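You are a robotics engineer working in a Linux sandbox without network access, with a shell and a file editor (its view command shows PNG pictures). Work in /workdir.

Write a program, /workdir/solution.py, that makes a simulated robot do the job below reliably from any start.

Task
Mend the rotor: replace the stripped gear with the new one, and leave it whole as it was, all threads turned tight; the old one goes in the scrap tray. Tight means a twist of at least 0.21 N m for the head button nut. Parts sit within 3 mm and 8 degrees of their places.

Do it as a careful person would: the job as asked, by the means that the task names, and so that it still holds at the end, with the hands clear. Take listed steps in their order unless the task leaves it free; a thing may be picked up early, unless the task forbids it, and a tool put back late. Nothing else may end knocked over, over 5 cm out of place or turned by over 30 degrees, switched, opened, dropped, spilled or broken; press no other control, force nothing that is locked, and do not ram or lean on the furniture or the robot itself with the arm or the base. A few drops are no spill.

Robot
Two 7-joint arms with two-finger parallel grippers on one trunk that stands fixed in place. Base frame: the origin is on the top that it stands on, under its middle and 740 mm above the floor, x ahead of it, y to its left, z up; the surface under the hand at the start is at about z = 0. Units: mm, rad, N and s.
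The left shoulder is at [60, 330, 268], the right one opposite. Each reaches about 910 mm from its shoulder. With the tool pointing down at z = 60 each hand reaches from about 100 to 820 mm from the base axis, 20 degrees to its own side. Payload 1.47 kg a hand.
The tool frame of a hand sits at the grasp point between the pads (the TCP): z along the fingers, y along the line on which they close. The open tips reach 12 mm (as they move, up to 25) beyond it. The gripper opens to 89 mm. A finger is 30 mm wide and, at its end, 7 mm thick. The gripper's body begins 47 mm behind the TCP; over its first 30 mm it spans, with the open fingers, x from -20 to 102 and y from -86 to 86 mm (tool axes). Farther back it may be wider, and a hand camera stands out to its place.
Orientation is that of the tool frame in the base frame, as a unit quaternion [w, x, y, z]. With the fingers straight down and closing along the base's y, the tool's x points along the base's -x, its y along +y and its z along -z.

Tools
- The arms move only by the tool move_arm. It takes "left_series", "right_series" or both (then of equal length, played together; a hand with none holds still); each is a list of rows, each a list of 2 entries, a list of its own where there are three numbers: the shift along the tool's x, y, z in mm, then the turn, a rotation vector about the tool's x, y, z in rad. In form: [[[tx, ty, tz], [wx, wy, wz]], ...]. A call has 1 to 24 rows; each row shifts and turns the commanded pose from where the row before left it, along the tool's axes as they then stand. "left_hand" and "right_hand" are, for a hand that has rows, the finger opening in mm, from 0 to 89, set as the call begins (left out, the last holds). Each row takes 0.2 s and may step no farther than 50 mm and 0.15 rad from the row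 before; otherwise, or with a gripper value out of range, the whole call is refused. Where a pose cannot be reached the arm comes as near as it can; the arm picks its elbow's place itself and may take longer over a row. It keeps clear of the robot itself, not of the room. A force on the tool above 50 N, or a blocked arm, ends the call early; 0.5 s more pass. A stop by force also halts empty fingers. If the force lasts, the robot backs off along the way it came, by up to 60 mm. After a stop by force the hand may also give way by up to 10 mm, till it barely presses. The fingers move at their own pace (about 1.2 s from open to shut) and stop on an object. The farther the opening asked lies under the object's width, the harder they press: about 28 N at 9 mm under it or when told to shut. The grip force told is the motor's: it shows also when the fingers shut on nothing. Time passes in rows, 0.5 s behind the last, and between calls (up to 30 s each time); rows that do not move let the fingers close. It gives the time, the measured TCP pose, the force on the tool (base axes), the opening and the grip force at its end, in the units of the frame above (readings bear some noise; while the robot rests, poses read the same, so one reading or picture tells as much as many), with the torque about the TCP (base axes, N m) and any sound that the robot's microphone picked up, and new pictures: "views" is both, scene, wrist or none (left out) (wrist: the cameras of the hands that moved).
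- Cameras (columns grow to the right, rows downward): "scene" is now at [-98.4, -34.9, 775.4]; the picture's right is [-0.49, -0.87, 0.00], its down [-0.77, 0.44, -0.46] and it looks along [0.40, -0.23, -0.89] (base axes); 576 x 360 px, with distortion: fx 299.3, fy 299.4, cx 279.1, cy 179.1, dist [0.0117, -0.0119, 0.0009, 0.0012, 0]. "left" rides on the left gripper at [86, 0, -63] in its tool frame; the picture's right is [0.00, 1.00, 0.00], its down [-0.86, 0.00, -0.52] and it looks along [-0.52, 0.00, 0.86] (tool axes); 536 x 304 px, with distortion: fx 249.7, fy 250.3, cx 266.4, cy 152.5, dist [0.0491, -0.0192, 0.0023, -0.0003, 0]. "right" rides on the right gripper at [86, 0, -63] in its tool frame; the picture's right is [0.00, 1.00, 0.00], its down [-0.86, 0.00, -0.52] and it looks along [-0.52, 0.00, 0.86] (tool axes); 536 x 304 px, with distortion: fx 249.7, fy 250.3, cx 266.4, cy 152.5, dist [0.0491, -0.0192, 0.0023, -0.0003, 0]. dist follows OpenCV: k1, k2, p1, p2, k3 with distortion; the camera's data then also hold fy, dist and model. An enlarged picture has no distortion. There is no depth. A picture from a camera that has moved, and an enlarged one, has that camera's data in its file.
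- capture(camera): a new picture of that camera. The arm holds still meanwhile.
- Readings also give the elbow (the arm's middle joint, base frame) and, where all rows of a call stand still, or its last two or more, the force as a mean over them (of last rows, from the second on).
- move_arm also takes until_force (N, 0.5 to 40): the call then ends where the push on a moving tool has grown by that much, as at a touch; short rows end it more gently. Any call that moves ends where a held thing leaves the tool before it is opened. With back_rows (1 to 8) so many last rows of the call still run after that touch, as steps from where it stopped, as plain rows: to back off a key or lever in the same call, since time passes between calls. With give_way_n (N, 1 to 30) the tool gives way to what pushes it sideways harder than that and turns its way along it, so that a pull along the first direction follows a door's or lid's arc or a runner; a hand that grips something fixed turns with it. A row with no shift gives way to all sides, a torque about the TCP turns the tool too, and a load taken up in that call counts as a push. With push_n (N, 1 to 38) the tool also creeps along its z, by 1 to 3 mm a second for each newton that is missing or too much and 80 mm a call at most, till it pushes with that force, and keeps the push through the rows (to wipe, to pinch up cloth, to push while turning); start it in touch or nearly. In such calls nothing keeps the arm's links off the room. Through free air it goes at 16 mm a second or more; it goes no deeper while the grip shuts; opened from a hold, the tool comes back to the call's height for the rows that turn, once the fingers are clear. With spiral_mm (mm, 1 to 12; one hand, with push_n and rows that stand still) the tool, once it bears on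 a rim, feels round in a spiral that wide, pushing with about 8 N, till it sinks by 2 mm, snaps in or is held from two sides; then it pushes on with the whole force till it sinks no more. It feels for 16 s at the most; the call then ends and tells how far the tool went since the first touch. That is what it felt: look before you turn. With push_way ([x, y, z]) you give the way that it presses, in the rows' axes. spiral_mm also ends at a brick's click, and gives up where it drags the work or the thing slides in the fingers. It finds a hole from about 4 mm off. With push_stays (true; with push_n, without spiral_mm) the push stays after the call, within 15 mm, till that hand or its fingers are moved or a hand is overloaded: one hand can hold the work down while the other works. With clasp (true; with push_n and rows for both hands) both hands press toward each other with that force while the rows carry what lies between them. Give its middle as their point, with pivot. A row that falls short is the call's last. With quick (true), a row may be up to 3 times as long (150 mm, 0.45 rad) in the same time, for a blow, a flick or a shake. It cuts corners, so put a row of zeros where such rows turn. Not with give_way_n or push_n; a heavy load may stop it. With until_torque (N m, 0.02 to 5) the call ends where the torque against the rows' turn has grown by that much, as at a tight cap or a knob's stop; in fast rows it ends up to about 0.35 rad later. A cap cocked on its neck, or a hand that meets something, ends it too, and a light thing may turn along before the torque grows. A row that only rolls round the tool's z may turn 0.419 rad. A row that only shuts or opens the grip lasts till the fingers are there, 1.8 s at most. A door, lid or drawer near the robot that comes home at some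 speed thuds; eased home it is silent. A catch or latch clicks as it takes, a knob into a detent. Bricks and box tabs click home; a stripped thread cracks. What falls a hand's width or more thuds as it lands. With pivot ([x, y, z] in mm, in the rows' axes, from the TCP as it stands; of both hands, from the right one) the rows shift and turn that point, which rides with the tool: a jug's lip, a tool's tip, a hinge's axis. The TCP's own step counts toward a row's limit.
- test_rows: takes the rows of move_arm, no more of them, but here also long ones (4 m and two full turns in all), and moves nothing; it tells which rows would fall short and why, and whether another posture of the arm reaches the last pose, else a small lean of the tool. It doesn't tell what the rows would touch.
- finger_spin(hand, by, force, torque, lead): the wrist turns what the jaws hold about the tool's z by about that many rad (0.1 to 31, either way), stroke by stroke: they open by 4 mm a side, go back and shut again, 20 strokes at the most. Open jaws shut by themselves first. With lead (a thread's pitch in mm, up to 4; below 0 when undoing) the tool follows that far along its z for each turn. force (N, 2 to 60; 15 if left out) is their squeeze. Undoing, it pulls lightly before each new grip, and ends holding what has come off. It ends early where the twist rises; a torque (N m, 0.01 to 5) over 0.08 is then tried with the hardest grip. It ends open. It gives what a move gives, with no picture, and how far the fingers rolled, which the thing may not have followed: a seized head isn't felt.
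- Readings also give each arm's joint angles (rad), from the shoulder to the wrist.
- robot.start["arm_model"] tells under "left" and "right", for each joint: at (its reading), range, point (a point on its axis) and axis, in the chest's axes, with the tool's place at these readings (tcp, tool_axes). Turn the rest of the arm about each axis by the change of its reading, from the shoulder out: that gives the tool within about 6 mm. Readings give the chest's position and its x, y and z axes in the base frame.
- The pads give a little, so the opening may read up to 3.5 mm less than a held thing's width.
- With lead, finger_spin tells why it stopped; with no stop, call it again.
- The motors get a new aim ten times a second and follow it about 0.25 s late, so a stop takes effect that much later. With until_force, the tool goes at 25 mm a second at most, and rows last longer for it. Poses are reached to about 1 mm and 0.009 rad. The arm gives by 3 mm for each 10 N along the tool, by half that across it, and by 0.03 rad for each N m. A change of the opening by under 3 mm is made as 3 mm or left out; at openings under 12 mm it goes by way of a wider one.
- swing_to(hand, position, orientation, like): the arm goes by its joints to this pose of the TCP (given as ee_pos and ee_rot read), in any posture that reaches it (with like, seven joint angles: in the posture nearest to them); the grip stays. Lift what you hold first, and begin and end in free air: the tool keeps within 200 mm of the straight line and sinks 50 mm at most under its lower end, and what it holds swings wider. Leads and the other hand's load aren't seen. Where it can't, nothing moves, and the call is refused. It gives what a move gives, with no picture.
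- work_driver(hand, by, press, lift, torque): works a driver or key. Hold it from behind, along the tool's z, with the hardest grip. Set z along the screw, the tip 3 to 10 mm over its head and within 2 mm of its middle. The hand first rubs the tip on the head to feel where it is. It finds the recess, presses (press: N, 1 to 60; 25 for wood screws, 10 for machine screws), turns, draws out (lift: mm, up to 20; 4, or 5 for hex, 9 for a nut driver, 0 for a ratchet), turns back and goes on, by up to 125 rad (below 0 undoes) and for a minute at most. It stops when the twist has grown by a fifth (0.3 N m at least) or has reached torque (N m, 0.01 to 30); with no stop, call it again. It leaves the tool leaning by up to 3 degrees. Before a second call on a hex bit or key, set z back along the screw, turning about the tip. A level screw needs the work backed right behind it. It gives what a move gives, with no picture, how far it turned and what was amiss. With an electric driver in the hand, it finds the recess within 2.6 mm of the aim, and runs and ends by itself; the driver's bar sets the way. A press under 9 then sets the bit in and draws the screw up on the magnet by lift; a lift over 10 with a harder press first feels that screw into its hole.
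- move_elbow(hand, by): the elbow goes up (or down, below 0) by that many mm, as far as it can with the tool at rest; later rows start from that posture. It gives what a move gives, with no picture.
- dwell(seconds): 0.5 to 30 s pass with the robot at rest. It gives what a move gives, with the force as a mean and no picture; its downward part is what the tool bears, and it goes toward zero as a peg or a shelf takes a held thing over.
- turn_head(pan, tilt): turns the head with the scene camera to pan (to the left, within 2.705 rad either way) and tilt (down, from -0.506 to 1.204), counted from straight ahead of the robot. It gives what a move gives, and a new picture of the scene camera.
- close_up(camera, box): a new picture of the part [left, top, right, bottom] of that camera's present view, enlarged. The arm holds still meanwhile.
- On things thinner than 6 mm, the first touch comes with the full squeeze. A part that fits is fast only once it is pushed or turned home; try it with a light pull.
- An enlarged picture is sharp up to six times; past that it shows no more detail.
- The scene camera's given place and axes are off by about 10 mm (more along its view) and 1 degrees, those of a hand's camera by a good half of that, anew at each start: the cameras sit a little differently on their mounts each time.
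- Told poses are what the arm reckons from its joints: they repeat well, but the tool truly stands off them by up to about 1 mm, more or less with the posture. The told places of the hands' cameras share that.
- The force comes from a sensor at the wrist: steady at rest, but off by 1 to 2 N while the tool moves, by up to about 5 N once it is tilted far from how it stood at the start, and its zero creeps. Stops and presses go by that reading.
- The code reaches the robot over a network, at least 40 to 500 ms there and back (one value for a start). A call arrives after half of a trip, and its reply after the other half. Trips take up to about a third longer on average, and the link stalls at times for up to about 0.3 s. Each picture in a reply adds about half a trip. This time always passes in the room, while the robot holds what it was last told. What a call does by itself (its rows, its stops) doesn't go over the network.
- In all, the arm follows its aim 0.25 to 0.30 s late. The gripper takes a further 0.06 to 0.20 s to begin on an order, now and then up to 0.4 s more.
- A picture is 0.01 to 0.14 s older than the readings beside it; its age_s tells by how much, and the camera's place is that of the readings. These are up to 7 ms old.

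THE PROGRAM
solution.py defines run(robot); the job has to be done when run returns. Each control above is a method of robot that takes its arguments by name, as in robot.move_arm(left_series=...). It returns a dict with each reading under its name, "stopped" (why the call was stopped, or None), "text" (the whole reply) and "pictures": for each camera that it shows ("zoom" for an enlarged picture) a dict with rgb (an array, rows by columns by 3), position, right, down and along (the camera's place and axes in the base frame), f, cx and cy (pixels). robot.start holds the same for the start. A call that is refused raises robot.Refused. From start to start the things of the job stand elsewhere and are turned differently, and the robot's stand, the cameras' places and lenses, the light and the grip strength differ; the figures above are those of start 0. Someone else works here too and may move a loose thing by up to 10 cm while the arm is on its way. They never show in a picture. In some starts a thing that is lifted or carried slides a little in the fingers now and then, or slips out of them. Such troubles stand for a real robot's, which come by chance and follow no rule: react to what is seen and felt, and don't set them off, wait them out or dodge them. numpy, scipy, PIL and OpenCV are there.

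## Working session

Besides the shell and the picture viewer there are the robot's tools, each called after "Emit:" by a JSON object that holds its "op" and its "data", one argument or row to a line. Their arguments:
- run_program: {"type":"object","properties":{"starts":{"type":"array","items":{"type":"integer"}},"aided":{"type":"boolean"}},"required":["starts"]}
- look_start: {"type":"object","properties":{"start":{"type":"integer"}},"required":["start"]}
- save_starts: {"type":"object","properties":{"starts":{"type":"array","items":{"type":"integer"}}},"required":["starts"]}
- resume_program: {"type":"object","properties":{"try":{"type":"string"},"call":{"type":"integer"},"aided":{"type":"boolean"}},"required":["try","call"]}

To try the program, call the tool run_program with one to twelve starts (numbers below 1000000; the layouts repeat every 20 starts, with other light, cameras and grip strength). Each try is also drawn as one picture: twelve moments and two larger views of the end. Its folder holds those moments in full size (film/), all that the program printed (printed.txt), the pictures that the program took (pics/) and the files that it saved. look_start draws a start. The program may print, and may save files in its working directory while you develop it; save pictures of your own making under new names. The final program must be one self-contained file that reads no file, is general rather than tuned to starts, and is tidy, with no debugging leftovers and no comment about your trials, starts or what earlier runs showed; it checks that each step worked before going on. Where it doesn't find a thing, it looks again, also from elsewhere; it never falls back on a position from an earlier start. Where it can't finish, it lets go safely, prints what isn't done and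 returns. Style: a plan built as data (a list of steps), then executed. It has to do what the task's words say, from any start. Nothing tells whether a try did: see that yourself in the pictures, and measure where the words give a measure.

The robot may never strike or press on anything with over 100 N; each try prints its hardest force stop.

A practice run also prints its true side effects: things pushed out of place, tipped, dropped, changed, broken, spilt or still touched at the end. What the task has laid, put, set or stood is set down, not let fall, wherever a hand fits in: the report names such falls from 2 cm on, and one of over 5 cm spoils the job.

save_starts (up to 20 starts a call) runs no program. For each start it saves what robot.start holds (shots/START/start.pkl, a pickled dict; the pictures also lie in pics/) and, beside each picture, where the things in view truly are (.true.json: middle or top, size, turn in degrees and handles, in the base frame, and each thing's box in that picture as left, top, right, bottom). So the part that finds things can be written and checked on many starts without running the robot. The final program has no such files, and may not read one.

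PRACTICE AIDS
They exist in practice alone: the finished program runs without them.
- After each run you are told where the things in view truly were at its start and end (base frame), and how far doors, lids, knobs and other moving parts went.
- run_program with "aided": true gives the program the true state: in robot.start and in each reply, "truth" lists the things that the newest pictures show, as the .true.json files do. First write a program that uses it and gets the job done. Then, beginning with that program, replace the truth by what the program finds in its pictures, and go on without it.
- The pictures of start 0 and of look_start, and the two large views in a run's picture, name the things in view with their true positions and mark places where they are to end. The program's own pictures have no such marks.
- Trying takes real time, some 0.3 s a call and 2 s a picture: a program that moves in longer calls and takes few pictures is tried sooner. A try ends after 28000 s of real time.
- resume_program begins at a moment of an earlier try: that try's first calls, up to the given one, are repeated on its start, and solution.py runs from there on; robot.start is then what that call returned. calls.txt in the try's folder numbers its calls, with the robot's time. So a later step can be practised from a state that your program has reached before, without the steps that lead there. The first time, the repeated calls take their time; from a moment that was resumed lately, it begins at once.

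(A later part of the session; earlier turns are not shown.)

View /workdir/pics/m0.png

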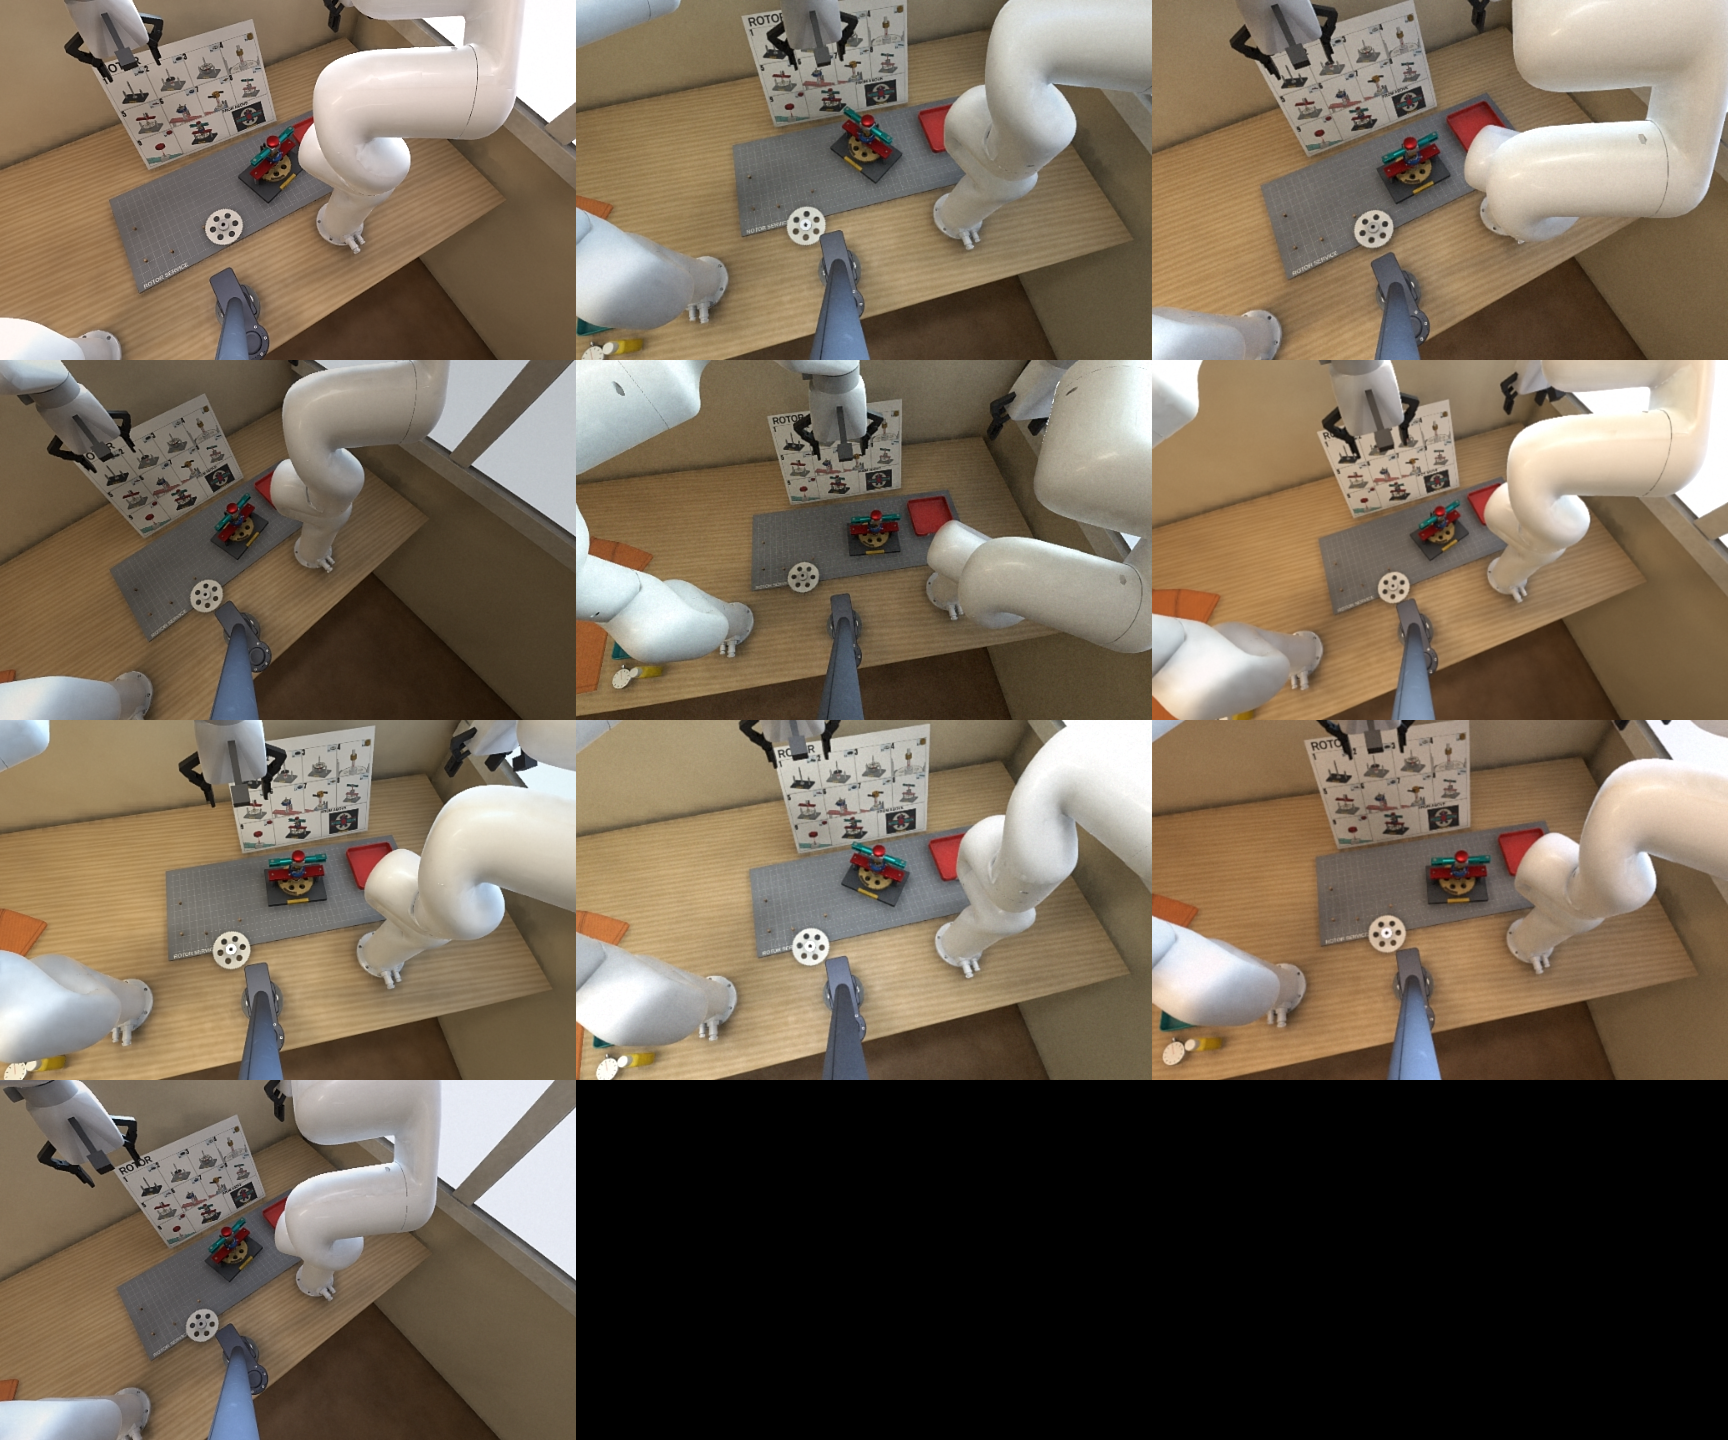

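```bash
cd /workdir; python3 -c "
import json,pickle
names=set()
for s in range(20):
    T={}
    for c in ['scene','left','right']:
        for t in json.load(open(f'shots/{s}/pics/000_{c}.true.json'))['things']:
            T.setdefault(t['name'],t)
    names|=set(T)
    f=lambda n:(T[n]['centre'],T[n]['yaw'],T[n]['tilt']) if n in T else None
    print(s,f('mast stand'),f('new gear'),f('scrap tray'),f('grey kit board'),f('rotor leaflet'))
print(names)
"
```

```text
0 ([282.0, -247.0, 88.0], -72.0, 0) ([198.0, -52.0, 20.0], -43.0, 0) ([317.0, -430.0, 22.0], -90.0, 0) ([287.0, -169.0, 11.0], -90.0, 0) ([553.0, -145.0, 133.0], -93.0, 0)
1 ([301.0, -149.0, 88.0], -146.0, 0) ([131.0, 58.0, 18.0], 106.0, 8) ([314.0, -401.0, 22.0], -90.0, 0) ([286.0, -141.0, 11.0], -90.0, 0) ([548.0, -120.0, 133.0], -92.0, 0)
2 ([270.0, -166.0, 88.0], -87.0, 0) ([171.0, -7.0, 20.0], -94.0, 0) ([320.0, -400.0, 22.0], -90.0, 0) ([290.0, -140.0, 11.0], -90.0, 0) ([554.0, -130.0, 133.0], -91.0, 0)
3 ([268.0, -181.0, 88.0], -75.0, 0) ([154.0, 25.0, 20.0], 33.0, 0) ([320.0, -400.0, 22.0], -90.0, 0) ([290.0, -140.0, 11.0], -90.0, 0) ([555.0, -123.0, 133.0], -91.0, 0)
4 ([270.0, -135.0, 88.0], -94.0, 0) ([168.0, 109.0, 20.0], -160.0, 0) ([320.0, -350.0, 22.0], -90.0, 0) ([290.0, -90.0, 11.0], -90.0, 0) ([556.0, -68.0, 133.0], -88.0, 0)
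5 ([271.0, -179.0, 88.0], -74.0, 0) ([149.0, 24.0, 20.0], 99.0, 0) ([315.0, -402.0, 22.0], -89.0, 0) ([280.0, -143.0, 11.0], -89.0, 0) ([544.0, -122.0, 133.0], -91.0, 0)
6 ([304.0, -150.0, 88.0], -94.0, 0) ([144.0, 58.0, 19.0], 94.0, 10) ([320.0, -400.0, 22.0], -90.0, 0) ([290.0, -140.0, 11.0], -90.0, 0) ([554.0, -221.0, 133.0], -88.0, 0)
7 ([299.0, -160.0, 88.0], -128.0, 0) ([139.0, 61.0, 19.0], 12.0, 10) None ([284.0, -159.0, 11.0], -90.0, 0) ([540.0, -159.0, 133.0], -91.0, 0)
8 ([259.0, -170.0, 88.0], -98.0, 0) ([147.0, 46.0, 20.0], 144.0, 10) ([320.0, -400.0, 22.0], -90.0, 0) ([290.0, -140.0, 11.0], -90.0, 0) ([544.0, -51.0, 133.0], -89.0, 0)
9 ([294.0, -157.0, 88.0], -76.0, 0) ([144.0, 51.0, 20.0], -123.0, 0) ([311.0, -402.0, 22.0], -90.0, 0) None ([550.0, -193.0, 133.0], -90.0, 0)
10 ([255.0, -191.0, 88.0], -67.0, 0) ([148.0, 47.0, 20.0], -170.0, 11) ([320.0, -400.0, 22.0], -90.0, 0) ([290.0, -140.0, 11.0], -90.0, 0) ([558.0, -115.0, 133.0], -86.0, 0)
11 ([305.0, -140.0, 88.0], -85.0, 0) ([140.0, 61.0, 19.0], 170.0, 9) ([320.0, -400.0, 22.0], -90.0, 0) ([290.0, -140.0, 11.0], -90.0, 0) ([557.0, -134.0, 133.0], -90.0, 0)
12 ([293.0, -144.0, 88.0], -91.0, 0) ([142.0, -69.0, 19.0], -117.0, 9) ([320.0, -400.0, 22.0], -90.0, 0) ([290.0, -140.0, 11.0], -90.0, 0) ([549.0, -136.0, 133.0], -91.0, 0)
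13 ([280.0, -182.0, 88.0], -111.0, 0) ([139.0, 4.0, 18.0], 4.0, 9) ([320.0, -400.0, 22.0], -90.0, 0) ([290.0, -140.0, 11.0], -90.0, 0) ([555.0, -164.0, 133.0], -88.0, 0)
14 ([293.0, -175.0, 88.0], -125.0, 0) ([162.0, 47.0, 20.0], -120.0, 0) ([316.0, -391.0, 22.0], -90.0, 0) ([285.0, -131.0, 11.0], -90.0, 0) ([556.0, -161.0, 133.0], -90.0, 0)
15 ([265.0, -186.0, 88.0], -79.0, 0) ([155.0, 25.0, 20.0], -13.0, 0) ([320.0, -400.0, 22.0], -90.0, 0) ([290.0, -140.0, 11.0], -90.0, 0) ([556.0, -108.0, 133.0], -91.0, 0)
16 ([265.0, -180.0, 88.0], -116.0, 0) ([158.0, 93.0, 20.0], 73.0, 0) ([320.0, -400.0, 22.0], -90.0, 0) ([290.0, -140.0, 11.0], -90.0, 0) ([554.0, -208.0, 133.0], -90.0, 0)
17 ([247.0, -186.0, 88.0], -108.0, 0) ([173.0, 76.0, 20.0], -121.0, 0) ([311.0, -389.0, 22.0], -89.0, 0) ([276.0, -129.0, 11.0], -89.0, 0) ([548.0, -217.0, 133.0], -91.0, 0)
18 ([308.0, -146.0, 88.0], -79.0, 0) ([274.0, 154.0, 20.0], -19.0, 0) ([320.0, -350.0, 22.0], -90.0, 0) ([290.0, -90.0, 11.0], -90.0, 0) ([558.0, -45.0, 133.0], -93.0, 0)
19 ([311.0, -185.0, 88.0], -64.0, 0) ([147.0, 20.0, 20.0], -4.0, 0) ([312.0, -428.0, 22.0], -90.0, 0) ([282.0, -168.0, 11.0], -90.0, 0) ([546.0, -146.0, 133.0], -89.0, 0)
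{'new gear', 'rotor leaflet', 'head button nut', 'swash driver', 'bearing bridge', 'rotor hub', 'scrap tray', 'mast stand', 'tail drive gear', 'scrap', 'swashplate', 'stripped gear', 'grey kit board'}
```

View /workdir/pics/m1.png

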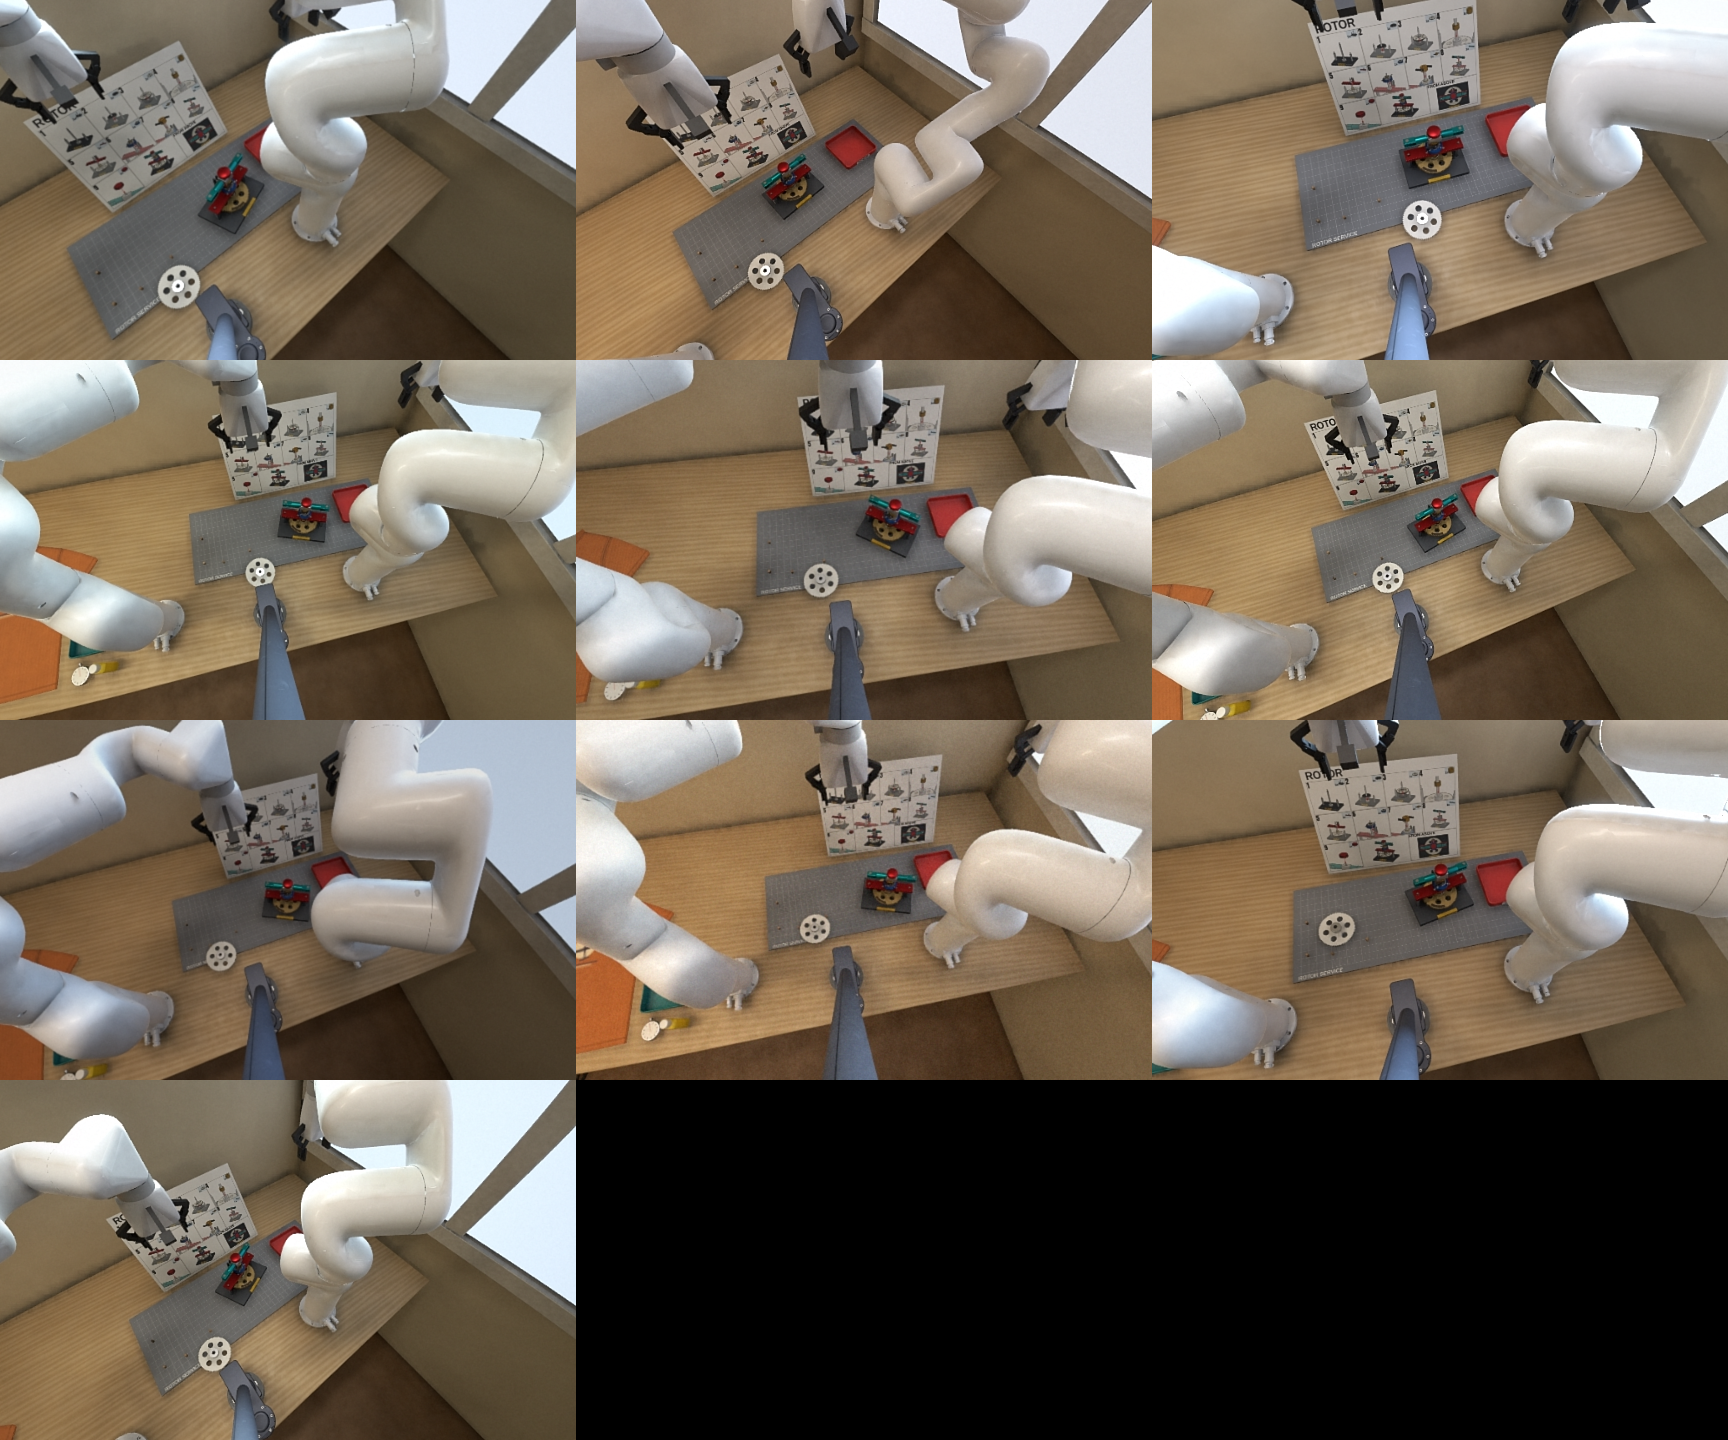

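```bash
mkdir -p /workdir/dev; cd /workdir; cat > dev/base.py <<'EOF'
import numpy as np, cv2, pickle
from scipy.spatial.transform import Rotation as Rot
from PIL import Image

def q2R(q): return Rot.from_quat([q[1],q[2],q[3],q[0]]).as_matrix()
def R2q(R):
    q=Rot.from_matrix(R).as_quat(); return [q[3],q[0],q[1],q[2]]
def down(psi,tilt=0.0):
    c,s=np.cos(psi),np.sin(psi)
    return np.array([[-c,-s,0],[-s,c,0],[0,0,-1.]])@Rot.from_rotvec([0,tilt,0]).as_matrix()
class Arm:
    def __init__(s,robot,hand):
        s.r=robot; s.h=hand; s.take(robot.start); s.sync()
    def take(s,rep):
        s.rep=rep; s.p=np.array(rep[s.h+'_ee_pos'],float); s.R=q2R(rep[s.h+'_ee_rot'])
        s.F=np.array(rep[s.h+'_contact_force']); s.M=np.array(rep[s.h+'_moment']); s.gap=rep[s.h+'_finger_gap']; s.gf=rep[s.h+'_grasp_force']; s.q=rep[s.h+'_joint angles']
        return rep
    def sync(s): s.cp=s.p.copy(); s.cR=s.R.copy()
    def rows(s,p,R,step=45,astep=0.14):
        p=np.array(p,float); d=p-s.cp; w=Rot.from_matrix(s.cR.T@R).as_rotvec()
        n=int(max(1,np.ceil(np.linalg.norm(d)/step),np.ceil(np.linalg.norm(w)/astep)))
        out=[];Rc=s.cR.copy()
        for i in range(n):
            out.append([list(map(float,Rc.T@d/n)),list(map(float,w/n))]); Rc=Rc@Rot.from_rotvec(w/n).as_matrix()
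        return out
    def go(s,p,R=None,step=45,grip=None,still=0,**kw):
        R=s.cR if R is None else R
        rows=s.rows(p,R,step)+[[[0,0,0],[0,0,0]]]*still
        for i in range(0,len(rows),24):
            a={s.h+'_series':rows[i:i+24]}
            if grip is not None: a[s.h+'_hand']=grip
            rep=s.take(s.r.move_arm(**a,**kw))
            if rep['stopped']:
                print('STOP',rep['stopped']); s.sync(); s.log('stop'); return rep
        s.cp=np.array(p,float); s.cR=R.copy()
        return rep
    def grip(s,g,n=1):
        return s.take(s.r.move_arm(**{s.h+'_series':[[[0,0,0],[0,0,0]]]*n,s.h+'_hand':g}))
    def log(s,t=''):
        print(t,s.h,'t',s.rep['time'],'p',s.p.round(1),'err',(s.p-s.cp).round(1),'rot',np.degrees(Rot.from_matrix(s.R@s.cR.T).as_rotvec()).round(2),'F',s.F,'M',s.M,'gap',s.gap,s.gf,'q',s.q)
def proj(pic,P):
    d=np.array(P,float)-pic['position']
    return np.array([pic['cx']+pic['f']*(d@pic['right'])/(d@pic['along']),pic['cy']+pic.get('fy',pic['f'])*(d@pic['down'])/(d@pic['along'])])
def zoom(robot,cam,pic,P,k):
    u,v=proj(pic,P); h,w=pic['rgb'].shape[:2]
    a,b=w/k/2,h/k/2
    u=np.clip(u,a,w-a); v=np.clip(v,b,h-b)
    return robot.close_up(camera=cam,box=[float(u-a),float(v-b),float(u+a),float(v+b)])
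def truth(rep,name):
    for t in rep['truth']['things'] if isinstance(rep['truth'],dict) else rep['truth']:
        if t['name']==name: return t
def lookpose(P,psi,dist,elev):
    # pose of TCP so that camera looks at P from distance dist, azimuth psi, elevation elev
    R=down(psi,0.0)
    al=np.array([np.cos(psi)*np.cos(elev),np.sin(psi)*np.cos(elev),-np.sin(elev)])
    t=np.arctan2(0.856,0.517)-elev
    R=down(psi,-t)
    cam=np.array(P)-al*dist
    return cam-R@np.array([86,0,-63.]),R
EOF
cat > dev/e1.py <<'EOF'
def run(robot):
    print(robot.start['truth'])
    L=Arm(robot,'left'); Rr=Arm(robot,'right')
    m=np.array(truth(robot.start,'mast stand')['centre']); lf=np.array(truth(robot.start,'rotor leaflet')['centre'])
    # leaflet
    p,R=lookpose(lf,0,330,np.radians(40))
    print(p, R@np.array([-0.517,0,0.856]))
    L.go(p,R); L.log()
    rep=robot.capture(camera='left'); pic=rep['pictures']['left']
    for i in range(3):
        for j in range(3):
            b=[90+i*115,20+j*85,90+i*115+150,20+j*85+100]
            r=robot.close_up(camera='left',box=b)
    print(r['text']); print({k:v for k,v in r['pictures']['zoom'].items() if k!='rgb'}, r['pictures']['zoom']['rgb'].shape)
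    L.go([250,150,330],down(0)); L.log()
    rep=robot.turn_head(pan=-0.2,tilt=1.05); pic=rep['pictures']['scene']
    zoom(robot,'scene',pic,m+[0,0,10],6)
    zoom(robot,'scene',pic,lf,2.5)
    zoom(robot,'scene',pic,[260,150,10],3)
EOF
cat dev/base.py dev/e1.py > solution.py
```

```text
(no output)
```

Emit:
{"op": "run_program", "data": {
  "starts": [4],
  "aided": true
}}

```text
start 4: the program ran to its end; ended at 9 s after 16 calls; force stops 0; side effects: none; picture: runs/003_start4/film.png
truly, at the start (base frame, mm): mast stand middle [270.0, -135.0, 88.0], turned -94.0 degrees; tail drive gear middle [270.0, -135.0, 39.0], turned -94.0 degrees; new gear middle [168.0, 109.0, 20.0], turned -160.0 degrees; bearing bridge middle [282.0, -135.0, 96.0], turned -94.0 degrees; swashplate middle [282.0, -135.0, 105.0], turned -94.0 degrees; swash driver middle [270.0, -135.0, 124.0], turned -94.0 degrees; rotor hub middle [270.0, -135.0, 145.0], turned -94.0 degrees; head button nut middle [270.0, -135.0, 163.0], turned -94.0 degrees; stripped gear middle [270.0, -135.0, 54.0], turned -94.0 degrees; scrap top [320.0, -350.0, 13.0], turned -90.0 degrees; rotor leaflet middle [556.0, -68.0, 133.0], turned -88.0 degrees; grey kit board middle [290.0, -90.0, 11.0], turned -90.0 degrees; scrap tray middle [320.0, -350.0, 22.0], turned -90.0 degrees
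truly, at the end (base frame, mm): mast stand middle [270.0, -135.0, 88.0], turned -94.0 degrees; tail drive gear middle [270.0, -135.0, 39.0], turned -94.0 degrees; new gear middle [168.0, 109.0, 20.0], turned -160.0 degrees; bearing bridge middle [282.0, -135.0, 96.0], turned -94.0 degrees; swashplate middle [282.0, -135.0, 105.0], turned -94.0 degrees; swash driver middle [270.0, -135.0, 124.0], turned -94.0 degrees; rotor hub middle [270.0, -135.0, 145.0], turned -94.0 degrees; head button nut middle [270.0, -135.0, 163.0], turned -94.0 degrees; stripped gear middle [270.0, -135.0, 54.0], turned -94.0 degrees; scrap top [320.0, -350.0, 13.0], turned -90.0 degrees; scrap tray middle [320.0, -350.0, 22.0], turned -90.0 degrees; grey kit board middle [290.0, -90.0, 11.0], turned -90.0 degrees; rotor leaflet middle [556.0, -68.0, 133.0], turned -88.0 degrees
ntre': [270.0, -135.0, 88.0], 'size': [170.0, 120.0, 157.0], 'yaw': -94.0, 'tilt': 0, 'foot_top_z': [9.0, 166.0]}, {'name': 'tail drive gear', 'centre': [270.0, -135.0, 39.0], 'size': [72.0, 72.0, 8.0], 'yaw': -94.0, 'tilt': 0, 'foot_top_z': [35.0, 43.0]}, {'name': 'new gear', 'centre': [168.0, 109.0, 20.0], 'size': [100.0, 100.0, 22.0], 'yaw': -160.0, 'tilt': 0, 'foot_top_z': [9.0, 31.0]}, {'name': 'bearing bridge', 'centre': [282.0, -135.0, 96.0], 'size': [152.0, 55.0, 34.0], 'yaw': -94.0, 'tilt': 0, 'foot_top_z': [79.0, 113.0]}, {'name': 'swashplate', 'centre': [282.0, -135.0, 105.0], 'size': [44.0, 68.0, 24.0], 'yaw': -94.0, 'tilt': 0, 'foot_top_z': [93.0, 117.0]}, {'name': 'swash driver', 'centre': [270.0, -135.0, 124.0], 'size': [48.0, 31.0, 14.0], 'yaw': -94.0, 'tilt': 0, 'foot_top_z': [117.0, 131.0]}, {'name': 'rotor hub', 'centre': [270.0, -135.0, 145.0], 'size': [148.0, 24.0, 20.0], 'yaw': -94.0, 'tilt': 0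, 'foot_top_z': [135.0, 155.0]}, {'name': 'head button nut', 'centre': [270.0, -135.0, 163.0], 'size': [32.0, 32.0, 16.0], 'yaw': -94.0, 'tilt': 0, 'foot_top_z': [155.0, 171.0]}, {'name': 'stripped gear', 'centre': [270.0, -135.0, 54.0], 'size': [100.0, 100.0, 22.0], 'yaw': -94.0, 'tilt': 0, 'foot_top_z': [43.0, 65.0]}, {'name': 'scrap', 'top': [320.0, -350.0, 13.0], 'size': [134.0, 134.0], 'yaw': -90.0}, {'name': 'rotor leaflet', 'centre': [556.0, -68.0, 133.0], 'size': [420.0, 193.0, 265.0], 'yaw': -88.0, 'tilt': 0, 'foot_top_z': [0.0, 265.0]}, {'name': 'grey kit board', 'centre': [290.0, -90.0, 11.0], 'size': [730.0, 280.0, 21.0], 'yaw': -90.0, 'tilt': 0, 'foot_top_z': [0.0, 21.0]}, {'name': 'scrap tray', 'centre': [320.0, -350.0, 22.0], 'size': [140.0, 140.0, 25.0], 'yaw': -90.0, 'tilt': 0, 'foot_top_z': [9.0, 34.0]}]
[404.95839206 -68.         313.31872996] [ 0.76605402  0.         -0.64279564]
 left t 1.5 p [405.1 -68.1 313.3] err [ 0.1 -0.1 -0. ] rot [ 0.15  0.11 -0.21] F [0.  0.  0.2] M [0.01 0.01 0.  ] gap 88.9 0.1 q [0.766, 0.007, 0.197, 1.859, -0.304, 1.107, -2.07]
3.11 times; it has an f, cx and cy of its own
{'position': array([302.8, -68.2, 345.6]), 'right': array([0.0043, 1.    , 0.0024]), 'down': array([ 0.6421, -0.0046,  0.7666]), 'along': array([ 0.7666, -0.0018, -0.6421]), 'f': 775.8, 'cx': -123.0, 'cy': -112.5, 'age_s': 0.046} (306, 536, 3)
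 left t 6.6 p [249.7 149.3 330. ] err [-0.3 -0.7  0. ] rot [-0.11 -0.34 -0.23] F [-0.5 -0.2  0. ] M [ 0.05 -0.03  0.  ] gap 88.9 0.1 q [0.763, -0.752, 0.002, 2.379, -0.003, 1.508, -2.382]
```

```bash
cd /workdir; ls runs/003_start4 runs/003_start4/pics; cat runs/003_start4/calls.txt; cat > dev/mont.py <<'EOF'
import sys,glob,numpy as np
from PIL import Image,ImageDraw
out,cols=sys.argv[1],int(sys.argv[2]); fs=sys.argv[3:]
ims=[Image.open(f).convert('RGB') for f in fs]
w=max(i.width for i in ims); h=max(i.height for i in ims)
M=Image.new('RGB',(w*cols,h*((len(ims)+cols-1)//cols)))
for k,(i,f) in enumerate(zip(ims,fs)):
    ImageDraw.Draw(i).text((2,2),f.split('/')[-1],fill=(255,255,0))
    M.paste(i,(w*(k%cols),h*(k//cols)))
M.save(out)
EOF
python3 dev/mont.py pics/a.png 3 $(ls runs/003_start4/pics/*zoom.png | head -9 | python3 -c "
import sys
f=sys.stdin.read().split(); print(' '.join(f[i*3+j] for j in range(3) for i in range(3)))"); python3 -c "
from PIL import Image
Image.open('pics/a.png').rotate(180).save('pics/a.png')"; python3 dev/mont.py pics/b.png 2 $(ls runs/003_start4/pics/*zoom.png | tail -3) $(ls runs/003_start4/pics/*left.png | tail -1)
```

```text
runs/003_start4:
calls.txt
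film
film.png
pics
printed.txt
solution.py

runs/003_start4/pics:
000_left.json
000_left.png
000_right.json
000_right.png
000_scene.json
000_scene.png
002_left.json
002_left.png
003_zoom.json
003_zoom.png
004_zoom.json
004_zoom.png
005_zoom.json
005_zoom.png
006_zoom.json
006_zoom.png
007_zoom.json
007_zoom.png
008_zoom.json
008_zoom.png
009_zoom.json
009_zoom.png
010_zoom.json
010_zoom.png
011_zoom.json
011_zoom.png
014_scene.json
014_scene.png
015_zoom.json
015_zoom.png
016_zoom.json
016_zoom.png
017_zoom.json
017_zoom.png
1 1.5 s move_arm
2 1.7 s capture
3 2.0 s close_up
4 2.3 s close_up
5 2.6 s close_up
6 2.9 s close_up
7 3.2 s close_up
8 3.6 s close_up
9 3.9 s close_up
10 4.3 s close_up
11 4.6 s close_up
12 6.6 s move_arm
13 7.9 s turn_head
14 8.2 s close_up
15 8.5 s close_up
16 8.8 s close_up
```

View /workdir/pics/a.png

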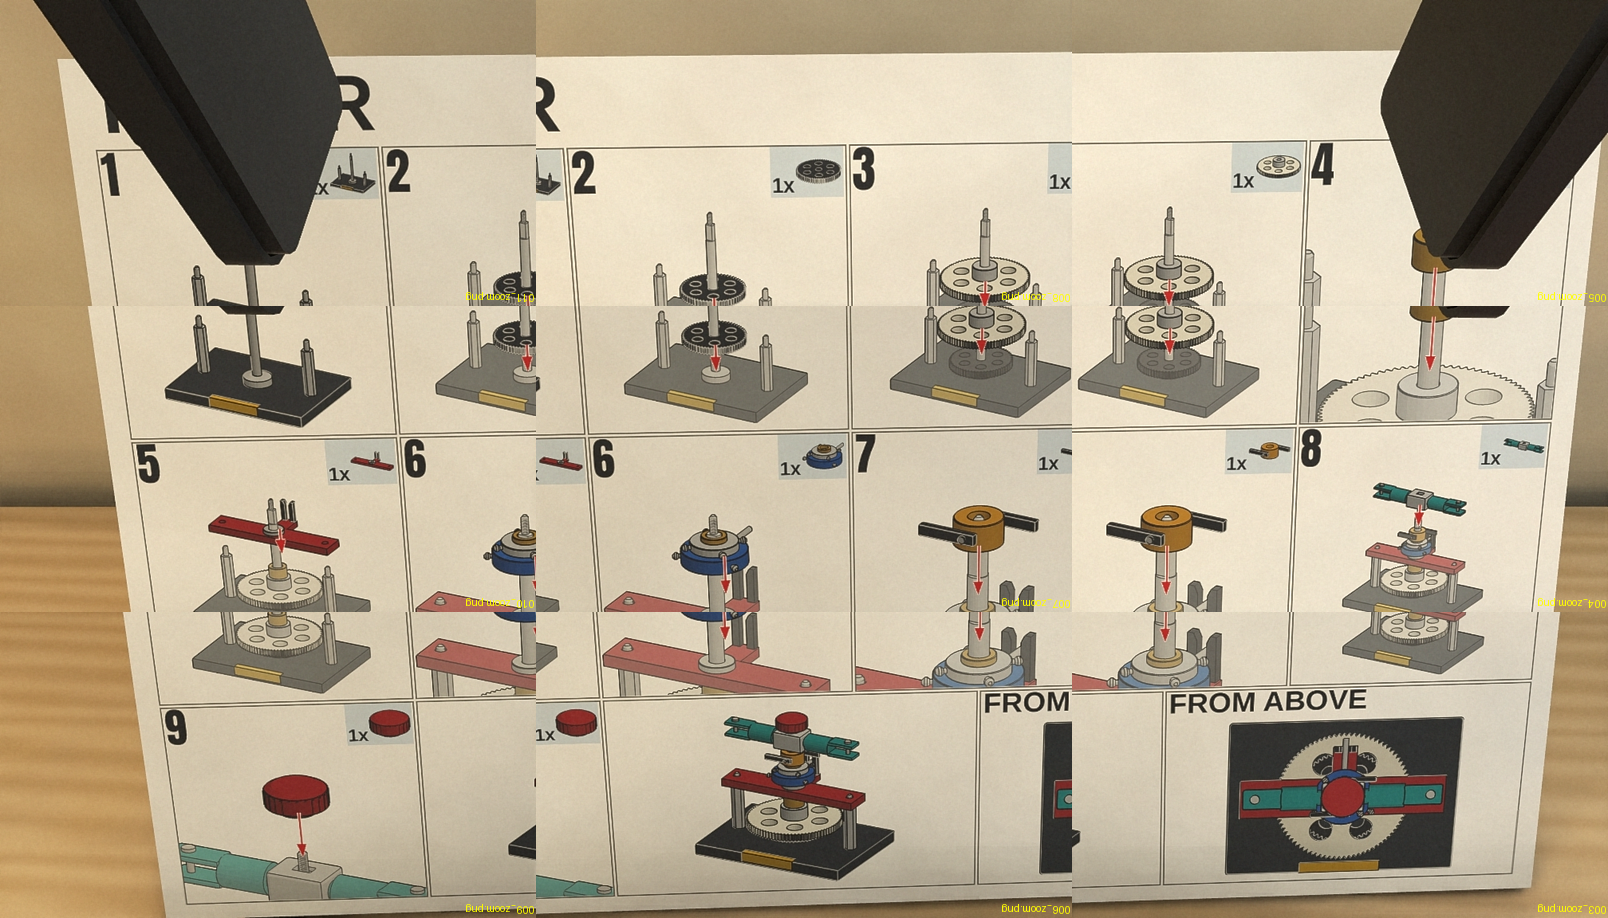

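View /workdir/pics/b.png

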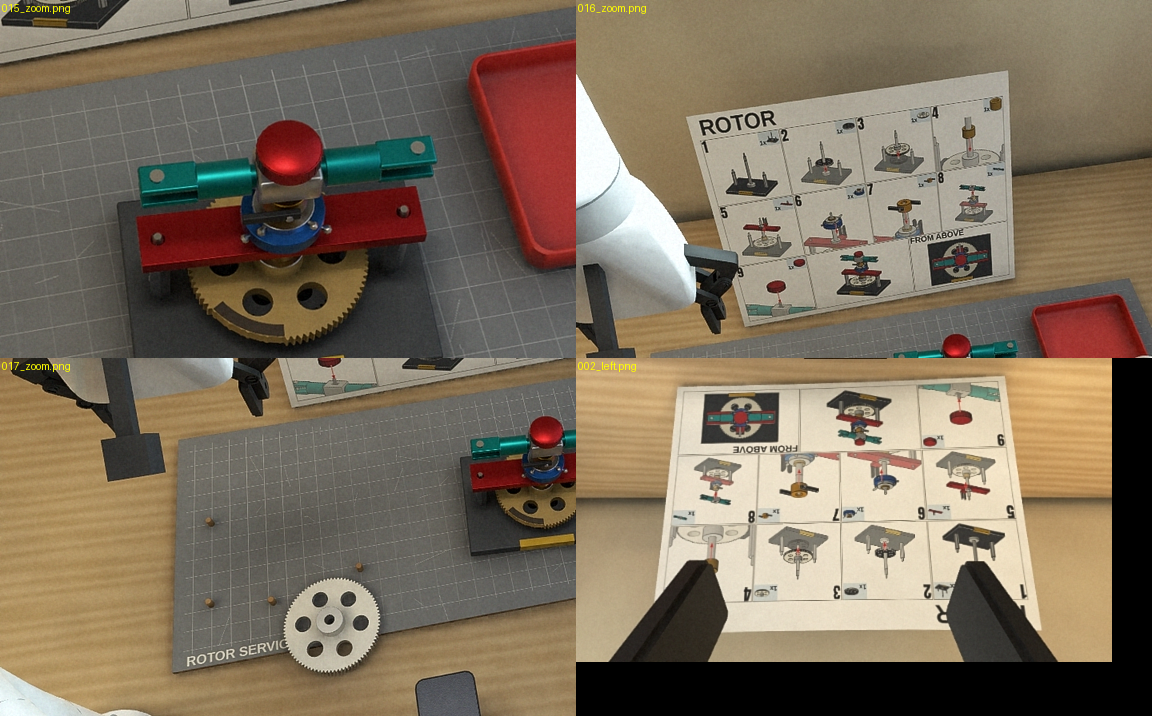

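```bash
cd /workdir; cat > dev/e1.py <<'EOF'
def run(robot):
    L=Arm(robot,'left'); Rr=Arm(robot,'right')
    m=np.array(truth(robot.start,'mast stand')['centre']); lf=np.array(truth(robot.start,'rotor leaflet')['centre'])
    def shots(A,zs,k=4):
        rep=robot.capture(camera=A.h); pic=rep['pictures'][A.h]
        for z in zs: r=zoom(robot,A.h,pic,[m[0],m[1],z],k)
        print([t for t in r['truth']['things'] if t['name'] not in [u['name'] for u in robot.start['truth']['things']]] if isinstance(r['truth'],dict) else [t for t in r['truth'] if t['name'] not in [u['name'] for u in robot.start['truth']]])
    # leaflet steps 1 and 4
    p,R=lookpose(lf+[20,0,90],0,300,np.radians(25))
    L.go(p,R); L.log()
    rep=robot.capture(camera='left'); pic=rep['pictures']['left']
    for y in (150,50,-50,-150): zoom(robot,'left',pic,lf+[25,y,50],5)
    L.go([270,100,330],down(-1.57)); L.log()
    p,R=lookpose([m[0],m[1],100],-1.57-0.07,270,np.radians(20))
    print(p); L.go(p+[0,60,60],R); L.go(p,R); L.log(); shots(L,[150,110,70])
    L.go(p+[0,60,100],R)
    p,R=lookpose([m[0],m[1],100],-2.2,270,np.radians(25))
    print(p); L.go(p+[0,0,60],R); L.go(p,R); L.log(); shots(L,[150,110,70])
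    L.go(p+[0,0,100],R)
    p,R=lookpose([m[0],m[1],100],-0.8,260,np.radians(30))
    print(p); L.go(p+[0,0,60],R); L.go(p,R); L.log(); shots(L,[150,110,70])
    L.go(p+[0,0,100],R)
    L.go([m[0],m[1],260],down(0)); L.log(); shots(L,[150,110,70])
    L.go([m[0],m[1],260],down(-1.57)); L.log(); shots(L,[150,110,70])
    L.go([m[0],m[1],260],down(-3.0)); L.log(); shots(L,[150,110,70])
EOF
cat dev/base.py dev/e1.py > solution.py
```

```text
(no output)
```

Emit:
{"op": "run_program", "data": {
  "starts": [4],
  "aided": true
}}

```text
start 4: the program ran to its end; ended at 34 s after 43 calls; force stops 0; side effects: none; picture: runs/004_start4/film.png
truly, at the start (base frame, mm): mast stand middle [270.0, -135.0, 88.0], turned -94.0 degrees; tail drive gear middle [270.0, -135.0, 39.0], turned -94.0 degrees; new gear middle [168.0, 109.0, 20.0], turned -160.0 degrees; bearing bridge middle [282.0, -135.0, 96.0], turned -94.0 degrees; swashplate middle [282.0, -135.0, 105.0], turned -94.0 degrees; swash driver middle [270.0, -135.0, 124.0], turned -94.0 degrees; rotor hub middle [270.0, -135.0, 145.0], turned -94.0 degrees; head button nut middle [270.0, -135.0, 163.0], turned -94.0 degrees; stripped gear middle [270.0, -135.0, 54.0], turned -94.0 degrees; scrap top [320.0, -350.0, 13.0], turned -90.0 degrees; rotor leaflet middle [556.0, -68.0, 133.0], turned -88.0 degrees; grey kit board middle [290.0, -90.0, 11.0], turned -90.0 degrees; scrap tray middle [320.0, -350.0, 22.0], turned -90.0 degrees
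truly, at the end (base frame, mm): mast stand middle [270.0, -135.0, 88.0], turned -94.0 degrees; tail drive gear middle [270.0, -135.0, 39.0], turned -94.0 degrees; new gear middle [168.0, 109.0, 20.0], turned -160.0 degrees; bearing bridge middle [282.0, -135.0, 96.0], turned -94.0 degrees; swashplate middle [282.0, -135.0, 105.0], turned -94.0 degrees; swash driver middle [270.0, -135.0, 124.0], turned -94.0 degrees; rotor hub middle [270.0, -135.0, 145.0], turned -94.0 degrees; head button nut middle [270.0, -135.0, 163.0], turned -94.0 degrees; stripped gear middle [270.0, -135.0, 54.0], turned -94.0 degrees; scrap top [320.0, -350.0, 13.0], turned -90.0 degrees; grey kit board middle [290.0, -90.0, 11.0], turned -90.0 degrees; rotor leaflet middle [556.0, -68.0, 133.0], turned -88.0 degrees; scrap tray middle [320.0, -350.0, 22.0], turned -90.0 degrees
 left t 1.9 p [411.1 -67.7 344.8] err [ 0.5  0.3 -0.6] rot [-0.14 -0.07  0.08] F [-0.1  0.  -0.1] M [ 0.    0.   -0.01] gap 88.9 0.1 q [0.768, -0.082, 0.25, 1.951, -0.569, 1.014, -1.876]
 left t 6.8 p [269.7 100.3 329.9] err [-0.3  0.3 -0.1] rot [-0.08 -0.24 -0.21] F [ 0.   0.1 -0.2] M [-0.01  0.    0.  ] gap 88.9 0.1 q [2.29, -1.131, -0.777, 2.197, -0.726, 1.847, -3.058]
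[280.18029496  11.87136747 197.26369894]
 left t 9.6 p [279.5  17.6 201.5] err [-0.7  5.7  4.2] rot [ 3.97 -0.23  0.3 ] F [-0.4 -0.4  0.3] M [ 0.07 -0.05  0.03] gap 88.9 0.1 q [2.22, -1.904, -1.178, 2.667, -1.428, 1.436, -3.058]
[]
[351.32287682 -23.27675678 209.72497779]
 left t 14.1 p [289.4  53.5 290.9] err [-61.9  76.8  81.2] rot [ 0.33  0.24 27.64] F [-0.1 -0.5  0.2] M [ 0.08 -0.02  0.01] gap 88.9 0.1 q [2.519, -2.016, -0.74, 2.471, -1.234, 1.834, -3.06]
[]
[186.78731039 -49.32100634 216.35118331]
 left t 20.9 p [155.8 -45.3 298.4] err [-31.   4.  82.] rot [ 0.39  0.52 27.7 ] F [0.2 0.2 0.2] M [-0.01  0.04 -0.01] gap 88.9 0.0 q [2.655, -0.735, -0.789, 2.313, -0.984, 1.534, -1.314]
[{'name': 'shaft collar', 'centre': [270.0, -135.0, 72.0], 'size': [21.0, 21.0, 14.0], 'yaw': -94.0, 'tilt': 0, 'foot_top_z': [65.0, 78.0]}]
 left t 25.6 p [269.3 -83.6 341.1] err [-0.7 51.4 81.1] rot [ 0.12  0.46 28.02] F [-0.3  0.   0.1] M [-0.01 -0.04  0.  ] gap 88.9 0.0 q [2.786, -0.564, -1.306, 1.74, -0.534, 1.567, -1.124]
[]
 left t 29.9 p [269.1 -83.1 341.6] err [-0.9 51.9 81.6] rot [ 0.16  0.33 27.28] F [-0.2  0.  -0.2] M [ 0.   -0.03  0.01] gap 88.9 0.0 q [2.958, -0.888, -1.19, 1.703, -0.82, 1.773, -2.498]
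[]
 left t 33.1 p [268.7 -81.8 340.4] err [-1.3 53.2 80.4] rot [ 0.34  0.39 71.01] F [ 0.   0.  -0.1] M [0.   0.   0.01] gap 88.9 0.1 q [3.061, -1.08, -1.091, 1.689, -0.977, 1.925, -3.06]
[]
```

```bash
cd /workdir; ls runs/004_start4/pics/*zoom.png | wc -l; python3 dev/mont.py pics/a.png 3 $(ls runs/004_start4/pics/*zoom.png | head -13) ;  python3 -c "
from PIL import Image
Image.open('pics/a.png').rotate(180).save('pics/a.png')"; python3 dev/mont.py pics/b.png 3 $(ls runs/004_start4/pics/*zoom.png | tail -9)
```

```text
22
```

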